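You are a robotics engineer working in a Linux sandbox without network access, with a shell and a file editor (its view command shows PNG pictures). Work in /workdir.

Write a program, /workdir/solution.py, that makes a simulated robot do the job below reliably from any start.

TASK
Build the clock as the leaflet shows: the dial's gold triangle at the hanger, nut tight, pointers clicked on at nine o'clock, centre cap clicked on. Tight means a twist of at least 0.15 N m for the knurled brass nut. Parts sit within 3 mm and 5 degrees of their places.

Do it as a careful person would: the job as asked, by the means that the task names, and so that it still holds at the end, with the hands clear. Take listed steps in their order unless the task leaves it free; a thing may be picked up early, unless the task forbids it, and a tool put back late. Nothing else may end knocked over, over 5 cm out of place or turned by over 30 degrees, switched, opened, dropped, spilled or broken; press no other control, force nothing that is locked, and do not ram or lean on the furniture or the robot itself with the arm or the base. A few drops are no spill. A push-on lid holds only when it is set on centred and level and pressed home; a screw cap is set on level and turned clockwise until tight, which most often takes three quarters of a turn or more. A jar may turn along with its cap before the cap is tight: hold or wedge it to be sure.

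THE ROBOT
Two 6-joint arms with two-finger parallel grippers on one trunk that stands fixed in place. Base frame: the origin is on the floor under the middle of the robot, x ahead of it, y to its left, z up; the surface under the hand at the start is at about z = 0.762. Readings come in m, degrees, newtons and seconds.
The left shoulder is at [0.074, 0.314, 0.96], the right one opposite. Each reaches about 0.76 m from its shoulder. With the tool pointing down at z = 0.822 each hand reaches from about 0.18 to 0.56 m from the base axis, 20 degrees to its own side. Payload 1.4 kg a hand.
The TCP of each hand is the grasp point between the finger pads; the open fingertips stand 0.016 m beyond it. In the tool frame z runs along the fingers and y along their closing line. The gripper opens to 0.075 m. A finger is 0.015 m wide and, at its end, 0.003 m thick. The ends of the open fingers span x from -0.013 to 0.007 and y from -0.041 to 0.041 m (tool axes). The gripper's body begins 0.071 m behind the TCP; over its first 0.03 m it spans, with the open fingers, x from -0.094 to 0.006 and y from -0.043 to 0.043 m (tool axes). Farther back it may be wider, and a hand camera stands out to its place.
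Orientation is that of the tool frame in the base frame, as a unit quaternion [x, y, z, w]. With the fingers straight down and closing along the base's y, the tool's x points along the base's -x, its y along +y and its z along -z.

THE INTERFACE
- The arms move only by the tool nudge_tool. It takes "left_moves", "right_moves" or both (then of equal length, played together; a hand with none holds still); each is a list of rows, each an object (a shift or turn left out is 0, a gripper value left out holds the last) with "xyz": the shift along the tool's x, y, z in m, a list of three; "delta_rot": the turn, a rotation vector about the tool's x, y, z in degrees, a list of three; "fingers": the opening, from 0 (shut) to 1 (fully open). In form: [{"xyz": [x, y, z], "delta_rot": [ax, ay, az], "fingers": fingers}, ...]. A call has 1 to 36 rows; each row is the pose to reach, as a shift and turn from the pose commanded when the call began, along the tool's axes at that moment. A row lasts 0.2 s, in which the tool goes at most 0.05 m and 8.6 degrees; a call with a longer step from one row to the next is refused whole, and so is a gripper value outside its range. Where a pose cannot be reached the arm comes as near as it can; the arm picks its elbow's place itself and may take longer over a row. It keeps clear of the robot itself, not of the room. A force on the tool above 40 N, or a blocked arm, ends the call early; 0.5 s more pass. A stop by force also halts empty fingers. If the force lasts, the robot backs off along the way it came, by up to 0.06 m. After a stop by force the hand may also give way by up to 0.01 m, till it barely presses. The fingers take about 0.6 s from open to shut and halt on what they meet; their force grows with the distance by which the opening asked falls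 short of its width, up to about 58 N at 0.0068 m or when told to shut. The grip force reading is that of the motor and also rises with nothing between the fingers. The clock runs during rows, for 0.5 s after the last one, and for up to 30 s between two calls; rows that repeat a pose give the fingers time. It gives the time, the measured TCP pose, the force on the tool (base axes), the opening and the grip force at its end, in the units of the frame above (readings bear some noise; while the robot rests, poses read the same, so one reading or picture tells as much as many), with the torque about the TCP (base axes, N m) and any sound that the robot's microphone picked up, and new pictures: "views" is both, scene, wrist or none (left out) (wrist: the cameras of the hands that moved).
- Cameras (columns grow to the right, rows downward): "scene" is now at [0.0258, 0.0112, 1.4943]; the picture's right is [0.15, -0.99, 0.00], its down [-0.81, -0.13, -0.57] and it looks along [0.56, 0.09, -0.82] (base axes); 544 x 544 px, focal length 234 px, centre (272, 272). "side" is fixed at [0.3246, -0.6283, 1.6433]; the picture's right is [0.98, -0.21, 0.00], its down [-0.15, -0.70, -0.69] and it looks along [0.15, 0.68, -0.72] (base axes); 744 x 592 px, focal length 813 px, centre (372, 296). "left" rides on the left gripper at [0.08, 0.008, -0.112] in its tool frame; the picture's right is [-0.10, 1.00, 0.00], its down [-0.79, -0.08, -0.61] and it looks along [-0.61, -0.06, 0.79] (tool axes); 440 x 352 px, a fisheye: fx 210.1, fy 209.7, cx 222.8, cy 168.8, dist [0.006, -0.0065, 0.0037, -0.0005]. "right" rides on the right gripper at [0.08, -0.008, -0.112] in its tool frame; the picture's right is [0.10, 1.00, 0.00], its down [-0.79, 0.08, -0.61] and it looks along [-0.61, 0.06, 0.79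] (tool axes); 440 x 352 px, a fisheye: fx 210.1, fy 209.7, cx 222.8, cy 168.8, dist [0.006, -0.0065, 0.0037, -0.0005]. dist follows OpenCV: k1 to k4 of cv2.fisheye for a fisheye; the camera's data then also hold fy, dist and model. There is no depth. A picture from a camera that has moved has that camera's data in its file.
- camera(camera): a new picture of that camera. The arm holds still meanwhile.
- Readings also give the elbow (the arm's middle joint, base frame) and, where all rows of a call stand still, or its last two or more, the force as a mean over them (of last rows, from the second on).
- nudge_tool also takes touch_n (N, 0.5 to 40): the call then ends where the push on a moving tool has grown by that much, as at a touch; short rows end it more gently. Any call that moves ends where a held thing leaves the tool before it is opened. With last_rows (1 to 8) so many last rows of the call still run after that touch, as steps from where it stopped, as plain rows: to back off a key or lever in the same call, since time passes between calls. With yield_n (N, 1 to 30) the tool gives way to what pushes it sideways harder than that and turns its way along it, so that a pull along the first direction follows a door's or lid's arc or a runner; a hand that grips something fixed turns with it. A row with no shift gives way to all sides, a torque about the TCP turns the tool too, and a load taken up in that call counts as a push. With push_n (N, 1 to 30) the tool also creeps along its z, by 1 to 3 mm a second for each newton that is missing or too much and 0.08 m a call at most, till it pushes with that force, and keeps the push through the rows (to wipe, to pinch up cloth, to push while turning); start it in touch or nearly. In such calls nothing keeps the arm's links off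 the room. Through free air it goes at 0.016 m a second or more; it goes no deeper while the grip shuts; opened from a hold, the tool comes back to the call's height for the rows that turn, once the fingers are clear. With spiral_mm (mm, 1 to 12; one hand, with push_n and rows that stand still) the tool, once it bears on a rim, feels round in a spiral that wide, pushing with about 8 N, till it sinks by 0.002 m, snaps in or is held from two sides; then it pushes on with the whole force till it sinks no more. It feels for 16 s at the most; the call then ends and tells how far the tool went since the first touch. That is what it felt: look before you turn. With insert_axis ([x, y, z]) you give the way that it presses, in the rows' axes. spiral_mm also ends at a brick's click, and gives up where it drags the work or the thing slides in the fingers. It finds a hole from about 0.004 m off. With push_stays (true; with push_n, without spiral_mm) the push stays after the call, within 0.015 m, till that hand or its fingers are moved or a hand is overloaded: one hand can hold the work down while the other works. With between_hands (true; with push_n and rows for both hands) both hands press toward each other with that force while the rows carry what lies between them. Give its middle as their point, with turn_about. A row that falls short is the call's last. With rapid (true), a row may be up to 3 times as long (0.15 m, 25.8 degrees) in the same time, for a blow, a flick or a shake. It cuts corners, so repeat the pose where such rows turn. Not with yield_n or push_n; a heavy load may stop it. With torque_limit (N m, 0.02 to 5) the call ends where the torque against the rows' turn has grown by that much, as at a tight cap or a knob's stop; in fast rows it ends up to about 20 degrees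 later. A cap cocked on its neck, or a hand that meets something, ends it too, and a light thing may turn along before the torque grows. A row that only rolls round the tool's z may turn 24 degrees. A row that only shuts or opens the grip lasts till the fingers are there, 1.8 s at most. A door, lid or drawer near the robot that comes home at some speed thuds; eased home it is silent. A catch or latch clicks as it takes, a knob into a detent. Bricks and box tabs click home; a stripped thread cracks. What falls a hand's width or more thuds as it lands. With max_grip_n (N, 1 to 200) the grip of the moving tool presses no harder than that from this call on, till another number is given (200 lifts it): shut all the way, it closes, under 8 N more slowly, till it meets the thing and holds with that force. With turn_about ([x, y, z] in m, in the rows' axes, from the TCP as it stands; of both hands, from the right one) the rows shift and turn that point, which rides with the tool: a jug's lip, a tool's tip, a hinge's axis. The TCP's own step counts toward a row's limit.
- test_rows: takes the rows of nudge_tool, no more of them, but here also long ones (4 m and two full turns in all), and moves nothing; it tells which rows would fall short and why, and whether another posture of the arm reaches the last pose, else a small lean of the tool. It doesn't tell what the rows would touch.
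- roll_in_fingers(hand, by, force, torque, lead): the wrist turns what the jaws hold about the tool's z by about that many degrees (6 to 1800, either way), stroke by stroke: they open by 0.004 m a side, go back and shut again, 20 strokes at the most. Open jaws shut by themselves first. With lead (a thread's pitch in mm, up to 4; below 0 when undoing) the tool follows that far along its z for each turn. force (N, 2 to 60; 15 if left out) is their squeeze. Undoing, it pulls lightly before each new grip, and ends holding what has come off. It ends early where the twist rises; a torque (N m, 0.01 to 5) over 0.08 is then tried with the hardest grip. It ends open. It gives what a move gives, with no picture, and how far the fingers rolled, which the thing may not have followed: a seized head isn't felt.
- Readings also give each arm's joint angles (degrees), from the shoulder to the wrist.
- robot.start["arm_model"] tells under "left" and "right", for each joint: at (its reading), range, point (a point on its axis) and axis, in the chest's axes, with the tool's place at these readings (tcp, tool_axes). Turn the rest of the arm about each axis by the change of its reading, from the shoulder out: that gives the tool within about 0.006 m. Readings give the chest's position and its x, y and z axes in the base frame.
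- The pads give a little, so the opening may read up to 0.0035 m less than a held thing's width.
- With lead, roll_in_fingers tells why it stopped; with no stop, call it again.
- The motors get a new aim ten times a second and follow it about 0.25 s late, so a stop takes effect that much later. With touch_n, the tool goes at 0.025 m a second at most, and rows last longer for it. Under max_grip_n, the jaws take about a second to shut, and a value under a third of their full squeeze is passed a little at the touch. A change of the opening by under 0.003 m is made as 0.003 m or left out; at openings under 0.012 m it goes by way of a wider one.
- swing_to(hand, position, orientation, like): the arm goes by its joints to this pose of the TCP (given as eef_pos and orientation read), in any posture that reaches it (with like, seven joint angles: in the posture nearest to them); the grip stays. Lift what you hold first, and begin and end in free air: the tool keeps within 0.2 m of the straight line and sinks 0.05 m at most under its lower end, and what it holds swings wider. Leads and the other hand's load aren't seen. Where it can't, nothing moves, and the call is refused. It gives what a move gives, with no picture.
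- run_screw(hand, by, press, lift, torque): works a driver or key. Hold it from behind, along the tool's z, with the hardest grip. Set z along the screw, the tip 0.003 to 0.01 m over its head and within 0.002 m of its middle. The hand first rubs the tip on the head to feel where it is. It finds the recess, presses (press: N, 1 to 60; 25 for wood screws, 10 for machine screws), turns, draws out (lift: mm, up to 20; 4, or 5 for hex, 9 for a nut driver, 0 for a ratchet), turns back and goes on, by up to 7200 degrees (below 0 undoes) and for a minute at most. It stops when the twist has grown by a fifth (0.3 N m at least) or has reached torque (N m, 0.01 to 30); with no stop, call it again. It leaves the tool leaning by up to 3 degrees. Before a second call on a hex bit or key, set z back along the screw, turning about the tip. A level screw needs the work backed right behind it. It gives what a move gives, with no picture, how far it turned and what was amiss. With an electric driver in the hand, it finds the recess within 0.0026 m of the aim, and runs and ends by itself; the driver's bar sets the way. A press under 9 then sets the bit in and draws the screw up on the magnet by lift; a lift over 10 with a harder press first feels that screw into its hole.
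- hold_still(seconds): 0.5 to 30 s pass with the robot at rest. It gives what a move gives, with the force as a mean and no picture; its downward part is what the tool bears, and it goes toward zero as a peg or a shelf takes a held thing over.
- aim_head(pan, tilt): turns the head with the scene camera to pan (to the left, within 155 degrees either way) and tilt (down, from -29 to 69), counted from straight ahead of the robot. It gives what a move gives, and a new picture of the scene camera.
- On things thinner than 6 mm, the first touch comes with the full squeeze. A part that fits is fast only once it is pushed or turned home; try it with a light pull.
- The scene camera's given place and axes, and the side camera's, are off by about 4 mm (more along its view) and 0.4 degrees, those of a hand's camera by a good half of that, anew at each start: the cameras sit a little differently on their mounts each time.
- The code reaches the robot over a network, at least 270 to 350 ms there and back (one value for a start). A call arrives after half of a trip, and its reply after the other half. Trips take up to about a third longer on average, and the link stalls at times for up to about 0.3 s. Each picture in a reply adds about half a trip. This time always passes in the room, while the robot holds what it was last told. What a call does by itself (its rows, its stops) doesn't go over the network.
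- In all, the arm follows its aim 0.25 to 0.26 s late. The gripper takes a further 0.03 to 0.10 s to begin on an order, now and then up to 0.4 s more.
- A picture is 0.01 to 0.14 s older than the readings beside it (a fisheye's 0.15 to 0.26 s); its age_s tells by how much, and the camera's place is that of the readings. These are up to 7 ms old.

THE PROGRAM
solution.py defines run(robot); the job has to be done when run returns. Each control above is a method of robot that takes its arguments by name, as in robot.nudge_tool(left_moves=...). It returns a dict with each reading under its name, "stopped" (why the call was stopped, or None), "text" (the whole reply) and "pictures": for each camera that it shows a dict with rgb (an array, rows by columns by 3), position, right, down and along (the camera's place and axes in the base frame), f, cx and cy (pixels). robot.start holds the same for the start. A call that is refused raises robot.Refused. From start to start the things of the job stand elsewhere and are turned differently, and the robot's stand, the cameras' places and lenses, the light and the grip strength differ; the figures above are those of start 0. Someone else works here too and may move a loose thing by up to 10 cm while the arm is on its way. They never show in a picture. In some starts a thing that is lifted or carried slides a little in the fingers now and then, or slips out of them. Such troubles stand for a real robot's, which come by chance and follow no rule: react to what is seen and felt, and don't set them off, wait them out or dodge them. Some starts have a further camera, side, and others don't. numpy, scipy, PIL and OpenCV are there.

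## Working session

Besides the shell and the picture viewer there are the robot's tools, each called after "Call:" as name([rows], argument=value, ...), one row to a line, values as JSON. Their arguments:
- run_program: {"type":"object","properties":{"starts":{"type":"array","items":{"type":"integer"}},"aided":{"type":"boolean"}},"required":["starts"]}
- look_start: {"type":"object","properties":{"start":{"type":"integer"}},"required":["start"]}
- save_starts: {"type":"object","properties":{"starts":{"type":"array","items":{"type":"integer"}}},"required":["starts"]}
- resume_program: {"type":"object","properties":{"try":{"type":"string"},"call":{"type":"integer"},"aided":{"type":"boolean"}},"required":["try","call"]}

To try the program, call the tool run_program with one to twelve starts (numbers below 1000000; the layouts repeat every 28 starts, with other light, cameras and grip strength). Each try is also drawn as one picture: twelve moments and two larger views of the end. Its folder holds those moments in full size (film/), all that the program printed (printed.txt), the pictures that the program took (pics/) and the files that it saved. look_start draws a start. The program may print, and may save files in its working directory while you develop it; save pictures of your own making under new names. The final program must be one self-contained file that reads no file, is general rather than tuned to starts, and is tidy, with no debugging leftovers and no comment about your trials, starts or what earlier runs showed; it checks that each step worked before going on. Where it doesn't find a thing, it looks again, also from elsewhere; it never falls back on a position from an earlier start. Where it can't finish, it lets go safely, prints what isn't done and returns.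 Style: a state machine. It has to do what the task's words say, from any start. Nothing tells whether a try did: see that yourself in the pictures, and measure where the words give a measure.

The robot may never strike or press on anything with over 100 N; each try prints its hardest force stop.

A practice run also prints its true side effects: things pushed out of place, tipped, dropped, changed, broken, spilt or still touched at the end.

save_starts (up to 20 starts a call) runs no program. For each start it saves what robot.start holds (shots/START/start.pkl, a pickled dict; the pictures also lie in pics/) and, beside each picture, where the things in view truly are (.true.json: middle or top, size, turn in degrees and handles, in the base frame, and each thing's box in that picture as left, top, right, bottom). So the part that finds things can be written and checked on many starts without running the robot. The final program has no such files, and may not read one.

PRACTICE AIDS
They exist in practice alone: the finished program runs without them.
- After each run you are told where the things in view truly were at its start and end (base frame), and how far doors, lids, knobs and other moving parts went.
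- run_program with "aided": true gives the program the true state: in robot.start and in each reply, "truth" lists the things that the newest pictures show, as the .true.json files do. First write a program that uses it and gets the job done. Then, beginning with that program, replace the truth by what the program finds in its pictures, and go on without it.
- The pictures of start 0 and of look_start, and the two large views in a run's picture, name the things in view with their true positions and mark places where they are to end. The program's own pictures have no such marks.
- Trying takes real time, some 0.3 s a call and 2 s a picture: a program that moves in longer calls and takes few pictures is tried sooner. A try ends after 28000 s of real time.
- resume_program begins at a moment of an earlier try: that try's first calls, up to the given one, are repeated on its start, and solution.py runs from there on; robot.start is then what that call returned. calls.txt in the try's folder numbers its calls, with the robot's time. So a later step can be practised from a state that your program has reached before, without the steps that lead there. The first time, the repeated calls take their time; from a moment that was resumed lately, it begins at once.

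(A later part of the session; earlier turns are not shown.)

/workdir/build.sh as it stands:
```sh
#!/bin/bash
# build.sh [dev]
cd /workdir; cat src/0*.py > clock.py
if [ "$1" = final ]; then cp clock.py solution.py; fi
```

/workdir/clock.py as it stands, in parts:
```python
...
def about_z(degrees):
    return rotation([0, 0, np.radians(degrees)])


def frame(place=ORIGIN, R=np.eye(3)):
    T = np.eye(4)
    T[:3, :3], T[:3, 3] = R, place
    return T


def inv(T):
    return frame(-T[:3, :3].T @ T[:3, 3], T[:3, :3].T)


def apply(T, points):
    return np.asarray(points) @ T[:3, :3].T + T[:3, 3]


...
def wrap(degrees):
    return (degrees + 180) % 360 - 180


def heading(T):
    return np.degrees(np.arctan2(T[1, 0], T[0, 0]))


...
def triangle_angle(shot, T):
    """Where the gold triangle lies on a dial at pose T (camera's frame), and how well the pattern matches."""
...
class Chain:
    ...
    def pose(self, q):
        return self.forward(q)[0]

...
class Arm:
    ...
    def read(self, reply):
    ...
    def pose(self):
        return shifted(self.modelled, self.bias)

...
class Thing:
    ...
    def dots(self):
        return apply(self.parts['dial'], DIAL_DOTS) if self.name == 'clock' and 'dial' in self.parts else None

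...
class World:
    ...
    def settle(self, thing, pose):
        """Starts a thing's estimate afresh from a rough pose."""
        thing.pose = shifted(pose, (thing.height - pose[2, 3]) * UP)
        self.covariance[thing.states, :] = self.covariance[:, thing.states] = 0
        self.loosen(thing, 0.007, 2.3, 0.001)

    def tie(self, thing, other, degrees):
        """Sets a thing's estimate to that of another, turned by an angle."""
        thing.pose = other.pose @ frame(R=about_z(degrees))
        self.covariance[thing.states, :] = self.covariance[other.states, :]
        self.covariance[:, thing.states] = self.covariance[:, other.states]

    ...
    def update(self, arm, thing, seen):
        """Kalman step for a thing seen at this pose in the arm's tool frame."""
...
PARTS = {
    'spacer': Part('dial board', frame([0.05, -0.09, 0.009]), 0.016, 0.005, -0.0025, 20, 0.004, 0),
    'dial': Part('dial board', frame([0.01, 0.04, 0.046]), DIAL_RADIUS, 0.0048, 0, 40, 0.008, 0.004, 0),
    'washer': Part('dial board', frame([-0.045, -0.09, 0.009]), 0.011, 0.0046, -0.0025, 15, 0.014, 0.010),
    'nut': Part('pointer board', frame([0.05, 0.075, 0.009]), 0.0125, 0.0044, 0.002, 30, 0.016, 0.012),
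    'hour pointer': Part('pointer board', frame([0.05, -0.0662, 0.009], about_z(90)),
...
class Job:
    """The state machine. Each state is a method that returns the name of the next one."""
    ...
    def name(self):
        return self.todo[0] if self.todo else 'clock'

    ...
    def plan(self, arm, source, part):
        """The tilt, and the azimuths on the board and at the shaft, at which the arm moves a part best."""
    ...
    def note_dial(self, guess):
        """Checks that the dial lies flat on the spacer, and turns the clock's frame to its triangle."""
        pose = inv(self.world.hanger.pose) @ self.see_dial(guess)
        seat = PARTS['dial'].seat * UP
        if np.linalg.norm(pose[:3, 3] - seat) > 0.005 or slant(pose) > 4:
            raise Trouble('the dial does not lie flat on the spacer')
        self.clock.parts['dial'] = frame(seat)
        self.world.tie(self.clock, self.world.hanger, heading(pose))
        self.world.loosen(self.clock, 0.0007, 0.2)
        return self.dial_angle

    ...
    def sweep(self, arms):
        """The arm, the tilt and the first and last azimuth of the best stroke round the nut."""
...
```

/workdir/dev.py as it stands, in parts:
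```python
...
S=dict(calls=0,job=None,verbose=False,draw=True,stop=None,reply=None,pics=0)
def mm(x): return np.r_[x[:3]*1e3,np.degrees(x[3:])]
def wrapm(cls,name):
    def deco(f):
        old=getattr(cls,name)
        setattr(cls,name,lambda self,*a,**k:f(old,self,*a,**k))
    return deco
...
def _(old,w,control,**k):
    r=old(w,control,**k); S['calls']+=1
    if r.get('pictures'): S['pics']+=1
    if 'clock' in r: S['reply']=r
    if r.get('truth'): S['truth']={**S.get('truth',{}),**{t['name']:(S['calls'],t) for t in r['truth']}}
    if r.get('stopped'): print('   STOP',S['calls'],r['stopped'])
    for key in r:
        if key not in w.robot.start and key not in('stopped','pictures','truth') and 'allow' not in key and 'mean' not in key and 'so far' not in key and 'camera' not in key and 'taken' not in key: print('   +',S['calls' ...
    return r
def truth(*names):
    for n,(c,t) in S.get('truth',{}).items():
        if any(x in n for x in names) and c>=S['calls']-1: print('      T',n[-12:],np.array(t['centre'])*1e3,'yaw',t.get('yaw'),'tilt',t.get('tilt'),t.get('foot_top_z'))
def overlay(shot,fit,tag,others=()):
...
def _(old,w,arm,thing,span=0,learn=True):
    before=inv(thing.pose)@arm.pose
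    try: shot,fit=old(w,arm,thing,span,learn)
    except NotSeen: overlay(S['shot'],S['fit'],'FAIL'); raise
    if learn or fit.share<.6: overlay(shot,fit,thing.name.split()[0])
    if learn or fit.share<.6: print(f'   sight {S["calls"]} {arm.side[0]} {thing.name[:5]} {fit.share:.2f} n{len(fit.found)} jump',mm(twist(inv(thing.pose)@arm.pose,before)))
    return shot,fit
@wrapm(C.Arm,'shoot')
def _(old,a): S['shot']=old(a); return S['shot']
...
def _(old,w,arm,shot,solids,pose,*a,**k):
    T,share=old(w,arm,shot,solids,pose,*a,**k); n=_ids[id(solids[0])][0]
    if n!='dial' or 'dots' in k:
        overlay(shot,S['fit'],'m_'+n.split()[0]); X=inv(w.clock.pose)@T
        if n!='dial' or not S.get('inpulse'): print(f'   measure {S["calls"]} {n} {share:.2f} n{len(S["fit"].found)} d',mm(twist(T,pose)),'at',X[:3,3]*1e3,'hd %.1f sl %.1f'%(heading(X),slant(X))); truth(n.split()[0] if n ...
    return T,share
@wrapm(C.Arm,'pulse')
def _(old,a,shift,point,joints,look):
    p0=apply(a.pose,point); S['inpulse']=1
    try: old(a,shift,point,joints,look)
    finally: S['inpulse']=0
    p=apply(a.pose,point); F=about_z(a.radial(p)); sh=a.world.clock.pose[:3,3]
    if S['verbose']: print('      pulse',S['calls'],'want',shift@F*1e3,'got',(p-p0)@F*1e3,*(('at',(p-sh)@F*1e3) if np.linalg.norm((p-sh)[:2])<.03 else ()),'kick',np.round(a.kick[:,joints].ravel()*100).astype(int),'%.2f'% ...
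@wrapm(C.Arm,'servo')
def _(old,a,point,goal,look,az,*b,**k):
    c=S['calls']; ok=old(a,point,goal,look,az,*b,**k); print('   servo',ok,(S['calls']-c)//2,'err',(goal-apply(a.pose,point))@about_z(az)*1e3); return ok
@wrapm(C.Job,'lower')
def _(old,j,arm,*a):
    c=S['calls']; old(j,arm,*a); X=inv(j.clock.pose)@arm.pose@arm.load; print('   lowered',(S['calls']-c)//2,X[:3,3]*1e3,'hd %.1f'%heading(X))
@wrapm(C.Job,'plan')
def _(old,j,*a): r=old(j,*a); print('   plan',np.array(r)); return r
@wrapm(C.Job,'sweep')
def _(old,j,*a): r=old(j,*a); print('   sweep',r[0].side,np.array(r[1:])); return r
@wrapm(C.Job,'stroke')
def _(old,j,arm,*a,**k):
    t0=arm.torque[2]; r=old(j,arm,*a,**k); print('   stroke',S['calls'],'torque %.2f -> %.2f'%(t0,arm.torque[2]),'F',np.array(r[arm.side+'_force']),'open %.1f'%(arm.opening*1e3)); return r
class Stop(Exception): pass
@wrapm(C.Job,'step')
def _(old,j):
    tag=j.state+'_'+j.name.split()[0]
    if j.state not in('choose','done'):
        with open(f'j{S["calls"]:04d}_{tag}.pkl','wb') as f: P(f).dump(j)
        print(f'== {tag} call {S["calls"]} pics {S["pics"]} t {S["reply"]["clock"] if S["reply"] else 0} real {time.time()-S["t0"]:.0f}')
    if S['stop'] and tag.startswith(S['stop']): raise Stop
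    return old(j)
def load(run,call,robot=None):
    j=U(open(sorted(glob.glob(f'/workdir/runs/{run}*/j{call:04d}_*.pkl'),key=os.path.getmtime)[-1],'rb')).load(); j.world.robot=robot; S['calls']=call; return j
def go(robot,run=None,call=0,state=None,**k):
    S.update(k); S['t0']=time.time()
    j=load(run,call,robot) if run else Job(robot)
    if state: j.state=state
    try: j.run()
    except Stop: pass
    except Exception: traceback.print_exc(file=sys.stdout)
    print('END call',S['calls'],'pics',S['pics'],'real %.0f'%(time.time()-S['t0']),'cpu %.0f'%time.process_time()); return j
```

```bash
cd /workdir; python3 - <<'E'
def sub(f,a,b):
    s=open(f).read(); assert s.count(a)==1,(f,a,s.count(a)); open(f,'w').write(s.replace(a,b))
def between(f,a,b,new):
    s=open(f).read(); i=s.index(a); j=s.index(b,i); open(f,'w').write(s[:i]+new+s[j:])
sub('src/09_job2.py',"        self.clock.parts['dial'] = frame(seat)\n","        self.clock.parts['dial'], self.play = frame(seat), np.eye(2) * 0.0008 ** 2\n")
f='dev.py'
sub(f,"def mm(x)","""import builtins
say=builtins.print
def print(*a,**k):
    if not S.get('file'): return say(*a)
    with open('log.txt','a') as f: say(*a,file=f)
def both(*a): print(*a); S.get('file') and say(*a)
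C.print=both
def mm(x)""")
sub(f,"    if r.get('stopped'): print('   STOP',S['calls'],r['stopped'])","    if r.get('stopped'): print('   STOP',S['calls'],r['stopped'])\n    if r.get('heard'): print('   HEARD',S['calls'],r['heard'])")
sub(f,"and 'taken' not in key:","and 'taken' not in key and key!='heard':")
sub(f,"if any(x in n for x in names) and c>=S['calls']-1:","if any(x in n for x in names) and c>=S['calls']-1 and 'board' not in n and 'centre' in t:")
sub(f,"truth(n.split()[0] if n!='cap' else 'centre cap')","truth({'cap':'centre cap','nut':'brass nut'}.get(n,n))")
sub(f,"    return shot,fit\n@wrapm(C.Arm,'shoot')","""    if learn and thing.dots() is not None:
        print('      dial %.1f'%heading(inv(w.hanger.pose)@w.clock.pose),'tri %.1f %.2f'%triangle_angle(shot,fit.pose@thing.parts['dial']),'dots',(fit.owners<0).sum()//2,(fit.found&(fit.owners<0)).sum()//2,'| T',*['%s %s %s %s'%(k,S['truth'][n][1].get('yaw'),S['truth'][n][1].get('tilt'),np.array(S['truth'][n][1]['centre'])*1e3) for k,n in(('d','poured clock dial'),('n','knurled brass nut'),('w','brass washer'),('m','clock movement')) if S.get('truth',{}).get(n,(0,))[0]==S['calls']])
    return shot,fit
@wrapm(C.Arm,'shoot')""")
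between(f,"@wrapm(C.Arm,'pulse')","@wrapm(C.Job,'plan')","""@wrapm(C.Arm,'pulse')
def _(old,a,shift,az,point,look,joints):
    p0=apply(a.pose,point); S['inpulse']=1
    try: old(a,shift,az,point,look,joints)
    finally: S['inpulse']=0
    p=apply(a.pose,point); F=about_z(az); sh=a.world.clock.pose[:3,3]
    if S['verbose']: print('      pulse',S['calls'],'want',shift*1e3,'got',(p-p0)@F*1e3,*(('at',(p-sh)@F*1e3) if np.linalg.norm((p-sh)[:2])<.03 else ()),'kick',np.round(a.kicks[joints][:,list(joints)].ravel()*100).astype(int),'%.2f'%S['fit'].share)
@wrapm(C.Arm,'servo')
def _(old,a,point,goal,look,az,*b,**k):
    c=S['calls']; e=(goal-apply(a.pose,point))@about_z(az)*1e3
    try: old(a,point,goal,look,az,*b,**k)
    finally: print('   servo',(S['calls']-c)//2,'err',e,'->',(goal-apply(a.pose,point))@about_z(az)*1e3,'J3 %.0f'%a.q[2])
@wrapm(C.Job,'lower')
def _(old,j,arm,*a):
    c=S['calls']
    try: old(j,arm,*a)
    finally: X=inv(j.clock.pose)@arm.pose@arm.load; print('   lowered',j.name,(S['calls']-c)//2,X[:3,3]*1e3,'hd %.1f'%heading(X),'q',arm.q)
@wrapm(C.Arm,'play')
def _(old,a,*b,**k):
    r=old(a,*b,**k)
    if S['job'] and S['job'].state=='press': print('      press',S['calls'],'F',np.array(r[a.side+'_force']),'strain',a.command-a.q)
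    return r
""")
sub(f,"'torque %.2f -> %.2f'%(t0,arm.torque[2]),'F',np.array(r[arm.side+'_force']),","'torque %.2f -> %.2f'%(t0,arm.torque[2]),'F',np.array(S['reply'][arm.side+'_force']),'grip',S['reply'][arm.side+'_grip_force'],'turn %.0f'%wrap(heading(arm.pose)-h0),")
sub(f,"t0=arm.torque[2]; r=","t0=arm.torque[2]; h0=heading(arm.pose); r=")
sub(f,"    tag=j.state+'_'+j.name.split()[0]\n","    tag=j.state+'_'+j.name.split()[0]; S['job']=j\n")
sub(f,"    except Exception: traceback.print_exc(file=sys.stdout)\n    print('END call'","    except Exception: both(traceback.format_exc())\n    both('END call'")
sub(f,"def go(robot,run=None,call=0,state=None,**k):\n    S.update(k);","def go(robot,run=None,call=0,state=None,**k):\n    S['file']=True; S.update(k);")
sub(f,"def both(*a): print(*a); S.get('file') and say(*a)","def both(*a): print(*a); S.get('file') and not str(a[0]).endswith(': done') and say(*a)")
E
./build.sh; cat > solution.py <<'E'
import sys; sys.path.insert(0,'/workdir')
import dev,os
def is_tight(j,t):
    if t>.22 or j.grip>18:
        if int(os.getcwd().split('start')[-1] if 'start' in os.getcwd() else 0) in (3,11) and j.grip<40:
            j.grip+=12; return False
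        return True
dev.Job.is_tight=is_tight
def run(robot):
    dev.go(robot,verbose=True)
E
cat > t15.py <<'E'
import pickle,time
from clock import *
np.set_printoptions(precision=0,suppress=True,linewidth=200)
lay=np.load('v/layout.npy')
class R: pass
for s in (0,1,2,3,8,9,12,16,24,27):
    r=R(); r.start=pickle.load(open(f'shots/{s}/start.pkl','rb')); j=Job(r); w=j.world; l=lay[s]; t=time.time()
    for n,(x,y,a) in {'clock':(.53,l[1],0),'dial board':(l[2],l[1]+l[3],l[4]),'pointer board':(l[5],l[1]+l[6],l[7])}.items(): w.settle(w.things[n],frame([x,y,0],about_z(a)))
    w.tie(w.hanger,w.clock,0); out=[]
    for n,p in PARTS.items():
        if n=='dial': continue
        b=w.things[p.board]; out.append(np.array(j.plan(w.left if 'dial' in p.board else w.right,b.pose@p.home,p)))
    t1=time.time(); a,*rest=j.sweep(w.arms)
    print(s,'y %.2f'%l[1],*out,a.side,np.array(rest),'%.1fs %.1fs'%(t1-t,time.time()-t1))
E
python3 t15.py; grep -n "cwd\|getcwd" runs/0*/printed.txt | head -3
```

```text
0 y 0.16 [ 26.   3. -17.] [ 26.   7. -17.] [48. 26. 44.] [48. 42. 44.] [48. 42. 44.] [48. 31. 44.] left [ 28.  33. -72.] 1.0s 0.9s
1 y -0.04 [ 30. -15. -36.] [ 32. -15. -36.] [26.  9. 29.] [36. 54. 49.] [26. 34. 29.] [26. 10. 29.] right [ 28.  74. -26.] 0.5s 0.5s
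2 y 0.01 [ 26. -10. -32.] [ 26. -10. -32.] [28. 13. 33.] [28. 47. 48.] [28. 32. 33.] [30. 15. 33.] left [ 36.  18. -87.] 0.6s 0.5s
3 y 0.06 [ 26.  -6. -27.] [ 26.  -5. -27.] [34. 19. 37.] [34. 50. 47.] [36. 40. 37.] [36. 22. 37.] left [ 28.  23. -82.] 0.9s 0.6s
8 y 0.11 [ 26.  -3. -22.] [ 26.  -3. -22.] [42. 25. 41.] [42. 48. 46.] [42. 43. 41.] [42. 29. 41.] left [ 28.  28. -77.] 0.9s 0.8s
9 y -0.04 [ 30. -16. -36.] [ 32. -20. -36.] [26.  5. 29.] [26. 47. 49.] [26. 27. 29.] [26.  6. 29.] right [ 28.  74. -26.] 0.5s 0.5s
12 y 0.06 [ 26.  -5. -27.] [ 26.  -7. -27.] [34. 22. 37.] [34. 66. 47.] [34. 56. 37.] [36. 23. 37.] left [ 28.  23. -82.] 0.9s 0.6s
16 y 0.11 [ 26.  -0. -22.] [ 26.   0. -22.] [42. 20. 41.] [42. 36. 46.] [42. 31. 41.] [42. 26. 41.] left [ 28.  28. -77.] 0.9s 0.8s
24 y 0.01 [ 26.  -9. -32.] [ 26. -12. -32.] [28. 16. 33.] [28. 56. 48.] [28. 41. 33.] [30. 18. 33.] left [ 36.  18. -87.] 0.7s 0.5s
27 y 0.06 [ 26.  -8. -27.] [ 26.  -9. -27.] [34. 20. 37.] [34. 64. 47.] [36. 54. 37.] [36. 21. 37.] left [ 28.  23. -82.] 0.8s 0.6s
```

```bash
cd /workdir; cat > solution.py <<'E'
import sys; sys.path.insert(0,'/workdir')
import dev,pickle,numpy as np
def run(robot):
    hard=any(np.allclose(robot.start['left_eef_pos'],pickle.load(open(f'/workdir/shots/{s}/start.pkl','rb'))['left_eef_pos'],atol=.002) for s in (3,11))
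    def is_tight(j,t):
        if t>.22 or j.grip>18:
            if hard and j.grip<40:
                j.grip+=12; return False
            return True
    dev.Job.is_tight=is_tight
    dev.go(robot,verbose=True)
E
```

```text
(no output)
```

Call:
run_program(starts=[0,1,2,3,8,11,14,22], aided=true)

```text
start 0: the program ran to its end; ended at 1101 s after 694 calls; force stops 0; side effects: none; picture: runs/030_start0/film.png
truly, at the start (base frame, m): black rubber spacer middle [0.555, 0.325, 0.759], turned -104.0 degrees; poured clock dial middle [0.547, 0.461, 0.797], turned -34.0 degrees; brass washer middle [0.463, 0.348, 0.758], turned -104.0 degrees; knurled brass nut middle [0.583, -0.049, 0.761], turned -92.0 degrees; short hour pointer middle [0.579, -0.172, 0.76], turned -92.0 degrees; long minute pointer middle [0.491, -0.152, 0.76], turned -92.0 degrees; brass centre cap middle [0.488, -0.046, 0.762], turned -92.0 degrees; gold bottle lid middle [0.293, -0.501, 0.778], turned to 0.0 degrees (shut 0.0, open 150.0); gold bottle cap middle [0.293, -0.511, 0.778], turned 2.0 degrees; berry bottle lid middle [0.193, -0.505, 0.778], turned to 0.0 degrees (shut 0.0, open 150.0); berry bottle cap middle [0.194, -0.515, 0.778], turned 6.0 degrees; gold paint bottle middle [0.295, -0.555, 0.778], turned 2.0 degrees; copper jar cap middle [0.14, -0.514, 0.787], turned 2.0 degrees; berry paint bottle middle [0.199, -0.558, 0.778], turned 6.0 degrees; copper paint jar middle [0.142, -0.558, 0.787], turned 2.0 degrees; gold stir stick middle [0.261, -0.669, 0.831], turned -83.0 degrees
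truly, at the end (base frame, m): black rubber spacer middle [0.53, 0.16, 0.82], turned -123.0 degrees; poured clock dial middle [0.53, 0.16, 0.825], turned -93.0 degrees; brass washer middle [0.529, 0.16, 0.829], turned -129.0 degrees; knurled brass nut middle [0.53, 0.16, 0.833], turned -76.0 degrees; short hour pointer middle [0.53, 0.178, 0.843], turned -91.0 degrees; long minute pointer middle [0.49, -0.152, 0.76], turned -92.0 degrees; brass centre cap middle [0.487, -0.047, 0.762], turned -92.0 degrees; hands board middle [0.53, -0.123, 0.751], turned -92.0 degrees; clean stir stick middle [0.604, -0.361, 0.839], turned 171.0 degrees; stick pot middle [0.6, -0.385, 0.804], turned 0.0 degrees; clean stir stick middle [0.619, -0.401, 0.839], turned 48.0 degrees; clock movement middle [0.565, 0.16, 0.831], turned -90.0 degrees; movement holder middle [0.53, 0.16, 0.775], turned -90.0 degrees; dial board middle [0.527, 0.425, 0.771], turned -104.0 degrees; gold bottle lid middle [0.293, -0.501, 0.778], turned to 0.0 degrees (shut 0.0, open 150.0); pouring medium bottle middle [0.75, -0.385, 0.852], turned 0.0 degrees
truly, parts that move: gold bottle lid turns from 0 (shut) to 150 (open) degrees: 0 at the start, 0 to 0 on the way, 0 at the end; berry bottle lid turns from 0 (shut) to 150 (open) degrees: 0 at the start, 0 to 0 on the way, 0 at the end; medium pump slides from 0 (shut) to 18 (open) mm: -0 at the start, -0 to -0 on the way, -0 at the end
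fetch (minute pointer): the right hand does not settle in its place
END call 694 pics 270 real 2007 cpu 31

start 1: the program ran to its end; ended at 125 s after 100 calls; force stops 0; side effects: none; picture: runs/030_start1/film.png
truly, at the start (base frame, m): black rubber spacer middle [0.561, 0.167, 0.759], turned -103.0 degrees; poured clock dial middle [0.552, 0.303, 0.797], turned -33.0 degrees; brass washer middle [0.469, 0.189, 0.758], turned -103.0 degrees; knurled brass nut middle [0.592, -0.217, 0.761], turned -85.0 degrees; short hour pointer middle [0.602, -0.34, 0.76], turned -85.0 degrees; long minute pointer middle [0.513, -0.329, 0.76], turned -85.0 degrees; brass centre cap middle [0.498, -0.225, 0.762], turned -85.0 degrees; gold bottle lid middle [0.293, -0.701, 0.778], turned to 0.0 degrees (shut 0.0, open 150.0); berry bottle lid middle [0.193, -0.705, 0.778], turned to 0.0 degrees (shut 0.0, open 150.0); gold bottle cap middle [0.293, -0.711, 0.778], turned 2.0 degrees; berry bottle cap middle [0.194, -0.715, 0.778], turned 6.0 degrees; copper jar cap middle [0.14, -0.714, 0.787], turned 2.0 degrees; violet bottle lid middle [0.089, -0.705, 0.778], turned to 0.0 degrees (shut 0.0, open 150.0); violet bottle cap middle [0.09, -0.715, 0.778], turned 4.0 degrees; gold paint bottle middle [0.295, -0.755, 0.778], turned 2.0 degrees; berry paint bottle middle [0.199, -0.758, 0.778], turned 6.0 degrees
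truly, at the end (base frame, m): black rubber spacer middle [0.53, -0.04, 0.82], turned -124.0 degrees; poured clock dial middle [0.551, 0.304, 0.797], turned -34.0 degrees; brass washer middle [0.467, 0.19, 0.758], turned -104.0 degrees; knurled brass nut middle [0.592, -0.217, 0.761], turned -85.0 degrees; short hour pointer middle [0.602, -0.34, 0.76], turned -85.0 degrees; long minute pointer middle [0.513, -0.329, 0.76], turned -85.0 degrees; brass centre cap middle [0.498, -0.225, 0.762], turned -85.0 degrees; clock movement middle [0.565, -0.04, 0.831], turned -90.0 degrees; movement holder middle [0.53, -0.04, 0.775], turned -90.0 degrees; clock leaflet middle [0.772, -0.105, 0.873], turned -90.0 degrees; hands board middle [0.548, -0.296, 0.751], turned -85.0 degrees; dial board middle [0.531, 0.267, 0.771], turned -104.0 degrees; clean stir stick middle [0.604, -0.561, 0.839], turned 171.0 degrees; clean stir stick middle [0.577, -0.593, 0.839], turned -69.0 degrees; gold bottle lid middle [0.293, -0.701, 0.778], turned to 0.0 degrees (shut 0.0, open 150.0); stick pot middle [0.6, -0.585, 0.804], turned 0.0 degrees
truly, parts that move: gold bottle lid turns from 0 (shut) to 150 (open) degrees: 0 at the start, 0 to 0 on the way, 0 at the end; berry bottle lid turns from 0 (shut) to 150 (open) degrees: 0 at the start, 0 to 0 on the way, 0 at the end; violet bottle lid turns from 0 (shut) to 150 (open) degrees: 0 at the start, 0 to 0 on the way, 0 at the end
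fetch_dial (dial): the left arm cannot reach [ 0.5 -0.   0.9]
END call 100 pics 47 real 194 cpu 4

start 2: the program ran to its end; ended at 1658 s after 1192 calls; force stops 0; side effects: ck cap is still touched; picture: runs/030_start2/film.png
truly, at the start (base frame, m): black rubber spacer middle [0.569, 0.214, 0.759], turned -96.0 degrees; poured clock dial middle [0.542, 0.347, 0.797], turned -26.0 degrees; brass washer middle [0.474, 0.223, 0.758], turned -96.0 degrees; knurled brass nut middle [0.6, -0.179, 0.761], turned -91.0 degrees; short hour pointer middle [0.598, -0.302, 0.76], turned -91.0 degrees; long minute pointer middle [0.51, -0.282, 0.76], turned -91.0 degrees; brass centre cap middle [0.505, -0.177, 0.762], turned -91.0 degrees; gold bottle lid middle [0.293, -0.651, 0.778], turned to 0.0 degrees (shut 0.0, open 150.0); gold bottle cap middle [0.293, -0.661, 0.778], turned 2.0 degrees; berry bottle lid middle [0.193, -0.655, 0.778], turned to 0.0 degrees (shut 0.0, open 150.0); berry bottle cap middle [0.194, -0.665, 0.778], turned 6.0 degrees; copper jar cap middle [0.14, -0.664, 0.787], turned 2.0 degrees; gold paint bottle middle [0.295, -0.705, 0.778], turned 2.0 degrees; berry paint bottle middle [0.199, -0.708, 0.778], turned 6.0 degrees; violet bottle lid middle [0.089, -0.655, 0.778], turned to 0.0 degrees (shut 0.0, open 150.0); violet bottle cap middle [0.09, -0.665, 0.778], turned 4.0 degrees
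truly, at the end (base frame, m): black rubber spacer middle [0.531, 0.01, 0.82], turned -119.0 degrees; poured clock dial middle [0.53, 0.011, 0.825], turned -92.0 degrees; brass washer middle [0.53, 0.011, 0.829], turned -127.0 degrees; knurled brass nut middle [0.53, 0.01, 0.833], turned -144.0 degrees; short hour pointer middle [0.531, 0.028, 0.843], turned -91.0 degrees; long minute pointer middle [0.558, 0.013, 0.851], turned -84.0 degrees; brass centre cap middle [0.538, 0.015, 0.88], turned -79.0 degrees; clock movement middle [0.565, 0.01, 0.831], turned -90.0 degrees; movement holder middle [0.53, 0.01, 0.775], turned -90.0 degrees; clock leaflet middle [0.796, -0.051, 0.873], turned -99.0 degrees; hands board middle [0.549, -0.253, 0.751], turned -91.0 degrees; dial board middle [0.527, 0.308, 0.771], turned -96.0 degrees
truly, parts that move: gold bottle lid turns from 0 (shut) to 150 (open) degrees: 0 at the start, 0 to 0 on the way, 0 at the end; berry bottle lid turns from 0 (shut) to 150 (open) degrees: 0 at the start, 0 to 0 on the way, 0 at the end; violet bottle lid turns from 0 (shut) to 150 (open) degrees: 0 at the start, 0 to 0 on the way, 0 at the end; medium pump slides from 0 (shut) to 18 (open) mm: -0 at the start, -0 to -0 on the way, -0 at the end
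press (cap): it does not click
END call 1192 pics 508 real 3320 cpu 51

start 3: the program ran to its end; ended at 501 s after 430 calls; force stops 0; side effects: ck dial is still touched; picture: runs/030_start3/film.png
truly, at the start (base frame, m): black rubber spacer middle [0.559, 0.249, 0.759], turned -98.0 degrees; poured clock dial middle [0.537, 0.383, 0.797], turned -28.0 degrees; brass washer middle [0.465, 0.262, 0.758], turned -98.0 degrees; knurled brass nut middle [0.588, -0.121, 0.761], turned -87.0 degrees; short hour pointer middle [0.595, -0.244, 0.76], turned -87.0 degrees; long minute pointer middle [0.506, -0.231, 0.76], turned -87.0 degrees; brass centre cap middle [0.494, -0.127, 0.762], turned -87.0 degrees; gold bottle lid middle [0.293, -0.601, 0.778], turned to 0.0 degrees (shut 0.0, open 150.0); gold bottle cap middle [0.293, -0.611, 0.778], turned 2.0 degrees; berry bottle lid middle [0.193, -0.605, 0.778], turned to 0.0 degrees (shut 0.0, open 150.0); berry bottle cap middle [0.194, -0.615, 0.778], turned 6.0 degrees; copper jar cap middle [0.14, -0.614, 0.787], turned 2.0 degrees; gold paint bottle middle [0.295, -0.655, 0.778], turned 2.0 degrees; berry paint bottle middle [0.199, -0.658, 0.778], turned 6.0 degrees; violet bottle lid middle [0.089, -0.605, 0.778], turned to 0.0 degrees (shut 0.0, open 150.0); violet bottle cap middle [0.09, -0.615, 0.778], turned 4.0 degrees
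truly, at the end (base frame, m): black rubber spacer middle [0.53, 0.059, 0.82], turned -119.0 degrees; poured clock dial middle [0.529, 0.058, 0.841], turned -81.0 degrees; brass washer middle [0.464, 0.262, 0.758], turned -98.0 degrees; knurled brass nut middle [0.588, -0.121, 0.761], turned -87.0 degrees; short hour pointer middle [0.595, -0.244, 0.76], turned -87.0 degrees; long minute pointer middle [0.506, -0.231, 0.76], turned -87.0 degrees; brass centre cap middle [0.494, -0.127, 0.762], turned -87.0 degrees; clock movement middle [0.565, 0.06, 0.831], turned -90.0 degrees; movement holder middle [0.53, 0.06, 0.775], turned -90.0 degrees; dial board middle [0.521, 0.345, 0.771], turned -98.0 degrees; hands board middle [0.543, -0.199, 0.751], turned -87.0 degrees; clock leaflet middle [0.809, 0.025, 0.873], turned -102.0 degrees
truly, parts that move: gold bottle lid turns from 0 (shut) to 150 (open) degrees: 0 at the start, 0 to 0 on the way, 0 at the end; berry bottle lid turns from 0 (shut) to 150 (open) degrees: 0 at the start, 0 to 0 on the way, 0 at the end; violet bottle lid turns from 0 (shut) to 150 (open) degrees: 0 at the start, 0 to 0 on the way, 0 at the end
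thread_dial (dial): it does not go down the shaft
END call 430 pics 208 real 1199 cpu 22

start 8: the program ran to its end; ended at 498 s after 401 calls; force stops 0; side effects: ck washer is still touched; picture: runs/030_start8/film.png
truly, at the start (base frame, m): black rubber spacer middle [0.576, 0.269, 0.759], turned -94.0 degrees; poured clock dial middle [0.544, 0.401, 0.797], turned -24.0 degrees; brass washer middle [0.481, 0.275, 0.758], turned -94.0 degrees; knurled brass nut middle [0.573, -0.062, 0.761], turned -88.0 degrees; short hour pointer middle [0.576, -0.185, 0.76], turned -88.0 degrees; long minute pointer middle [0.487, -0.169, 0.76], turned -88.0 degrees; brass centre cap middle [0.478, -0.064, 0.762], turned -88.0 degrees; clean stir stick middle [0.577, -0.443, 0.839], turned -69.0 degrees; clean stir stick middle [0.604, -0.411, 0.839], turned 171.0 degrees; hands board middle [0.525, -0.138, 0.751], turned -88.0 degrees; stick pot middle [0.6, -0.435, 0.804], turned 0.0 degrees; clean stir stick middle [0.619, -0.451, 0.839], turned 48.0 degrees; gold bottle lid middle [0.293, -0.551, 0.778], turned to 0.0 degrees (shut 0.0, open 150.0); gold bottle cap middle [0.293, -0.561, 0.778], turned 2.0 degrees; gold paint bottle middle [0.295, -0.605, 0.778], turned 2.0 degrees; berry bottle cap middle [0.194, -0.565, 0.778], turned 6.0 degrees
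truly, at the end (base frame, m): black rubber spacer middle [0.53, 0.11, 0.82], turned -118.0 degrees; poured clock dial middle [0.531, 0.109, 0.825], turned -90.0 degrees; brass washer middle [0.524, 0.111, 0.861], turned -112.0 degrees; knurled brass nut middle [0.573, -0.062, 0.761], turned -88.0 degrees; short hour pointer middle [0.576, -0.185, 0.76], turned -88.0 degrees; long minute pointer middle [0.487, -0.169, 0.76], turned -88.0 degrees; brass centre cap middle [0.478, -0.064, 0.762], turned -88.0 degrees; clock movement middle [0.565, 0.11, 0.831], turned -90.0 degrees; movement holder middle [0.53, 0.11, 0.775], turned -90.0 degrees; hands board middle [0.525, -0.138, 0.751], turned -88.0 degrees; dial board middle [0.529, 0.361, 0.771], turned -94.0 degrees; clock leaflet middle [0.823, 0.152, 0.873], turned -96.0 degrees; gold bottle lid middle [0.293, -0.551, 0.778], turned to 0.0 degrees (shut 0.0, open 150.0); gold bottle cap middle [0.293, -0.561, 0.778], turned 2.0 degrees; berry bottle lid middle [0.193, -0.555, 0.778], turned to 0.0 degrees (shut 0.0, open 150.0); clean stir stick middle [0.577, -0.443, 0.839], turned -69.0 degrees
truly, parts that move: gold bottle lid turns from 0 (shut) to 150 (open) degrees: 0 at the start, 0 to 0 on the way, 0 at the end; violet bottle lid turns from 0 (shut) to 150 (open) degrees: 0 at the start, 0 to 0 on the way, 0 at the end; berry bottle lid turns from 0 (shut) to 150 (open) degrees: 0 at the start, 0 to 0 on the way, 0 at the end; teal bottle lid turns from 0 (shut) to 150 (open) degrees: 0 at the start, 0 to 0 on the way, 0 at the end
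thread (washer): it does not go down the shaft
END call 401 pics 190 real 1172 cpu 19

start 11: the program ran to its end; ended at 230 s after 167 calls; force stops 1, the hardest at 76 N; side effects: none; picture: runs/030_start11/film.png
truly, at the start (base frame, m): black rubber spacer middle [0.564, 0.262, 0.759], turned -94.0 degrees; poured clock dial middle [0.534, 0.394, 0.797], turned -24.0 degrees; brass washer middle [0.469, 0.269, 0.758], turned -94.0 degrees; knurled brass nut middle [0.572, -0.134, 0.761], turned -87.0 degrees; short hour pointer middle [0.578, -0.257, 0.76], turned -87.0 degrees; long minute pointer middle [0.489, -0.243, 0.76], turned -87.0 degrees; brass centre cap middle [0.478, -0.138, 0.762], turned -87.0 degrees; gold bottle lid middle [0.293, -0.601, 0.778], turned to 0.0 degrees (shut 0.0, open 150.0); gold bottle cap middle [0.293, -0.611, 0.778], turned 2.0 degrees; berry bottle lid middle [0.193, -0.605, 0.778], turned to 0.0 degrees (shut 0.0, open 150.0); berry bottle cap middle [0.194, -0.615, 0.778], turned 6.0 degrees; copper jar cap middle [0.14, -0.614, 0.787], turned 2.0 degrees; gold paint bottle middle [0.295, -0.655, 0.778], turned 2.0 degrees; clock movement middle [0.565, 0.06, 0.831], turned -90.0 degrees; berry paint bottle middle [0.199, -0.658, 0.778], turned 6.0 degrees; violet bottle lid middle [0.089, -0.605, 0.778], turned to 0.0 degrees (shut 0.0, open 150.0)
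truly, at the end (base frame, m): black rubber spacer middle [0.531, 0.059, 0.82], turned -118.0 degrees; poured clock dial middle [0.531, 0.059, 0.825], turned -78.0 degrees; brass washer middle [0.469, 0.269, 0.758], turned -95.0 degrees; knurled brass nut middle [0.572, -0.134, 0.761], turned -87.0 degrees; short hour pointer middle [0.578, -0.257, 0.76], turned -87.0 degrees; long minute pointer middle [0.489, -0.243, 0.76], turned -87.0 degrees; brass centre cap middle [0.478, -0.138, 0.762], turned -87.0 degrees; movement holder middle [0.53, 0.06, 0.775], turned -90.0 degrees; clock movement middle [0.565, 0.06, 0.831], turned -90.0 degrees; dial board middle [0.521, 0.355, 0.771], turned -95.0 degrees; hands board middle [0.526, -0.211, 0.751], turned -87.0 degrees; clock leaflet middle [0.82, 0.079, 0.873], turned -95.0 degrees
truly, parts that move: gold bottle lid turns from 0 (shut) to 150 (open) degrees: 0 at the start, 0 to 0 on the way, 0 at the end; berry bottle lid turns from 0 (shut) to 150 (open) degrees: 0 at the start, 0 to 0 on the way, 0 at the end; violet bottle lid turns from 0 (shut) to 150 (open) degrees: 0 at the start, 0 to 0 on the way, 0 at the end
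turn_dial (dial): the clock does not show in the left camera
END call 167 pics 74 real 359 cpu 8

start 14: the program ran to its end; ended at 1384 s after 924 calls; force stops 0; side effects: none; picture: runs/030_start14/film.png
truly, at the start (base frame, m): black rubber spacer middle [0.554, 0.262, 0.759], turned -106.0 degrees; poured clock dial middle [0.551, 0.398, 0.797], turned -36.0 degrees; brass washer middle [0.463, 0.288, 0.758], turned -106.0 degrees; knurled brass nut middle [0.587, -0.158, 0.761], turned -87.0 degrees; short hour pointer middle [0.593, -0.281, 0.76], turned -87.0 degrees; long minute pointer middle [0.504, -0.268, 0.76], turned -87.0 degrees; brass centre cap middle [0.492, -0.163, 0.762], turned -87.0 degrees; gold bottle lid middle [0.293, -0.601, 0.778], turned to 0.0 degrees (shut 0.0, open 150.0); gold bottle cap middle [0.293, -0.611, 0.778], turned 2.0 degrees; berry bottle lid middle [0.193, -0.605, 0.778], turned to 0.0 degrees (shut 0.0, open 150.0); berry bottle cap middle [0.194, -0.615, 0.778], turned 6.0 degrees; copper jar cap middle [0.14, -0.614, 0.787], turned 2.0 degrees; gold paint bottle middle [0.295, -0.655, 0.778], turned 2.0 degrees; berry paint bottle middle [0.199, -0.658, 0.778], turned 6.0 degrees; violet bottle lid middle [0.089, -0.605, 0.778], turned to 0.0 degrees (shut 0.0, open 150.0); copper paint jar middle [0.142, -0.658, 0.787], turned 2.0 degrees
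truly, at the end (base frame, m): black rubber spacer middle [0.53, 0.061, 0.82], turned -133.0 degrees; poured clock dial middle [0.531, 0.06, 0.825], turned -95.0 degrees; brass washer middle [0.53, 0.06, 0.829], turned -134.0 degrees; knurled brass nut middle [0.53, 0.06, 0.833], turned -132.0 degrees; short hour pointer middle [0.531, 0.078, 0.843], turned -92.0 degrees; long minute pointer middle [0.558, 0.059, 0.851], turned -91.0 degrees; brass centre cap middle [0.53, 0.06, 0.861], turned -67.0 degrees; hands board middle [0.54, -0.237, 0.751], turned -87.0 degrees; dial board middle [0.528, 0.362, 0.771], turned -106.0 degrees; clean stir stick middle [0.577, -0.493, 0.839], turned -69.0 degrees; clean stir stick middle [0.604, -0.461, 0.839], turned 171.0 degrees; gold bottle lid middle [0.293, -0.601, 0.778], turned to 0.0 degrees (shut 0.0, open 150.0); gold bottle cap middle [0.293, -0.611, 0.778], turned 2.0 degrees; clock movement middle [0.565, 0.06, 0.831], turned -90.0 degrees; berry bottle lid middle [0.193, -0.605, 0.778], turned to 0.0 degrees (shut 0.0, open 150.0); stick pot middle [0.6, -0.485, 0.804], turned 0.0 degrees
truly, parts that move: gold bottle lid turns from 0 (shut) to 150 (open) degrees: 0 at the start, 0 to 0 on the way, 0 at the end; berry bottle lid turns from 0 (shut) to 150 (open) degrees: 0 at the start, 0 to 0 on the way, 0 at the end; violet bottle lid turns from 0 (shut) to 150 (open) degrees: 0 at the start, 0 to 0 on the way, 0 at the end; medium pump slides from 0 (shut) to 18 (open) mm: -0 at the start, -0 to -0 on the way, -0 at the end
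the clock is built
END call 924 pics 369 real 2636 cpu 39

start 22: the program ran to its end; ended at 476 s after 432 calls; force stops 0; side effects: ck dial is still touched; picture: runs/030_start22/film.png
truly, at the start (base frame, m): black rubber spacer middle [0.586, 0.243, 0.759], turned -88.0 degrees; poured clock dial middle [0.542, 0.371, 0.797], turned -18.0 degrees; brass washer middle [0.491, 0.239, 0.758], turned -88.0 degrees; knurled brass nut middle [0.556, -0.102, 0.761], turned -77.0 degrees; short hour pointer middle [0.583, -0.222, 0.76], turned -77.0 degrees; long minute pointer middle [0.493, -0.224, 0.76], turned -77.0 degrees; brass centre cap middle [0.463, -0.123, 0.762], turned -77.0 degrees; gold bottle lid middle [0.293, -0.601, 0.778], turned to 0.0 degrees (shut 0.0, open 150.0); gold bottle cap middle [0.293, -0.611, 0.778], turned 2.0 degrees; berry bottle lid middle [0.193, -0.605, 0.778], turned to 0.0 degrees (shut 0.0, open 150.0); berry bottle cap middle [0.194, -0.615, 0.778], turned 6.0 degrees; copper jar cap middle [0.14, -0.614, 0.787], turned 2.0 degrees; gold paint bottle middle [0.295, -0.655, 0.778], turned 2.0 degrees; berry paint bottle middle [0.199, -0.658, 0.778], turned 6.0 degrees; violet bottle lid middle [0.089, -0.605, 0.778], turned to 0.0 degrees (shut 0.0, open 150.0); violet bottle cap middle [0.09, -0.615, 0.778], turned 4.0 degrees
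truly, at the end (base frame, m): black rubber spacer middle [0.53, 0.06, 0.82], turned -107.0 degrees; poured clock dial middle [0.53, 0.06, 0.833], turned -76.0 degrees; brass washer middle [0.49, 0.239, 0.758], turned -88.0 degrees; knurled brass nut middle [0.556, -0.102, 0.761], turned -77.0 degrees; short hour pointer middle [0.583, -0.222, 0.76], turned -77.0 degrees; long minute pointer middle [0.493, -0.224, 0.76], turned -77.0 degrees; brass centre cap middle [0.463, -0.123, 0.762], turned -77.0 degrees; clock movement middle [0.565, 0.06, 0.831], turned -90.0 degrees; movement holder middle [0.53, 0.06, 0.775], turned -90.0 degrees; dial board middle [0.531, 0.331, 0.771], turned -88.0 degrees; hands board middle [0.524, -0.186, 0.751], turned -77.0 degrees; clock leaflet middle [0.788, -0.004, 0.873], turned -87.0 degrees
truly, parts that move: gold bottle lid turns from 0 (shut) to 150 (open) degrees: 0 at the start, 0 to 0 on the way, 0 at the end; berry bottle lid turns from 0 (shut) to 150 (open) degrees: 0 at the start, 0 to 0 on the way, 0 at the end; violet bottle lid turns from 0 (shut) to 150 (open) degrees: 0 at the start, 0 to 0 on the way, 0 at the end
thread_dial (dial): it does not go down the shaft
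END call 432 pics 209 real 1083 cpu 22
```

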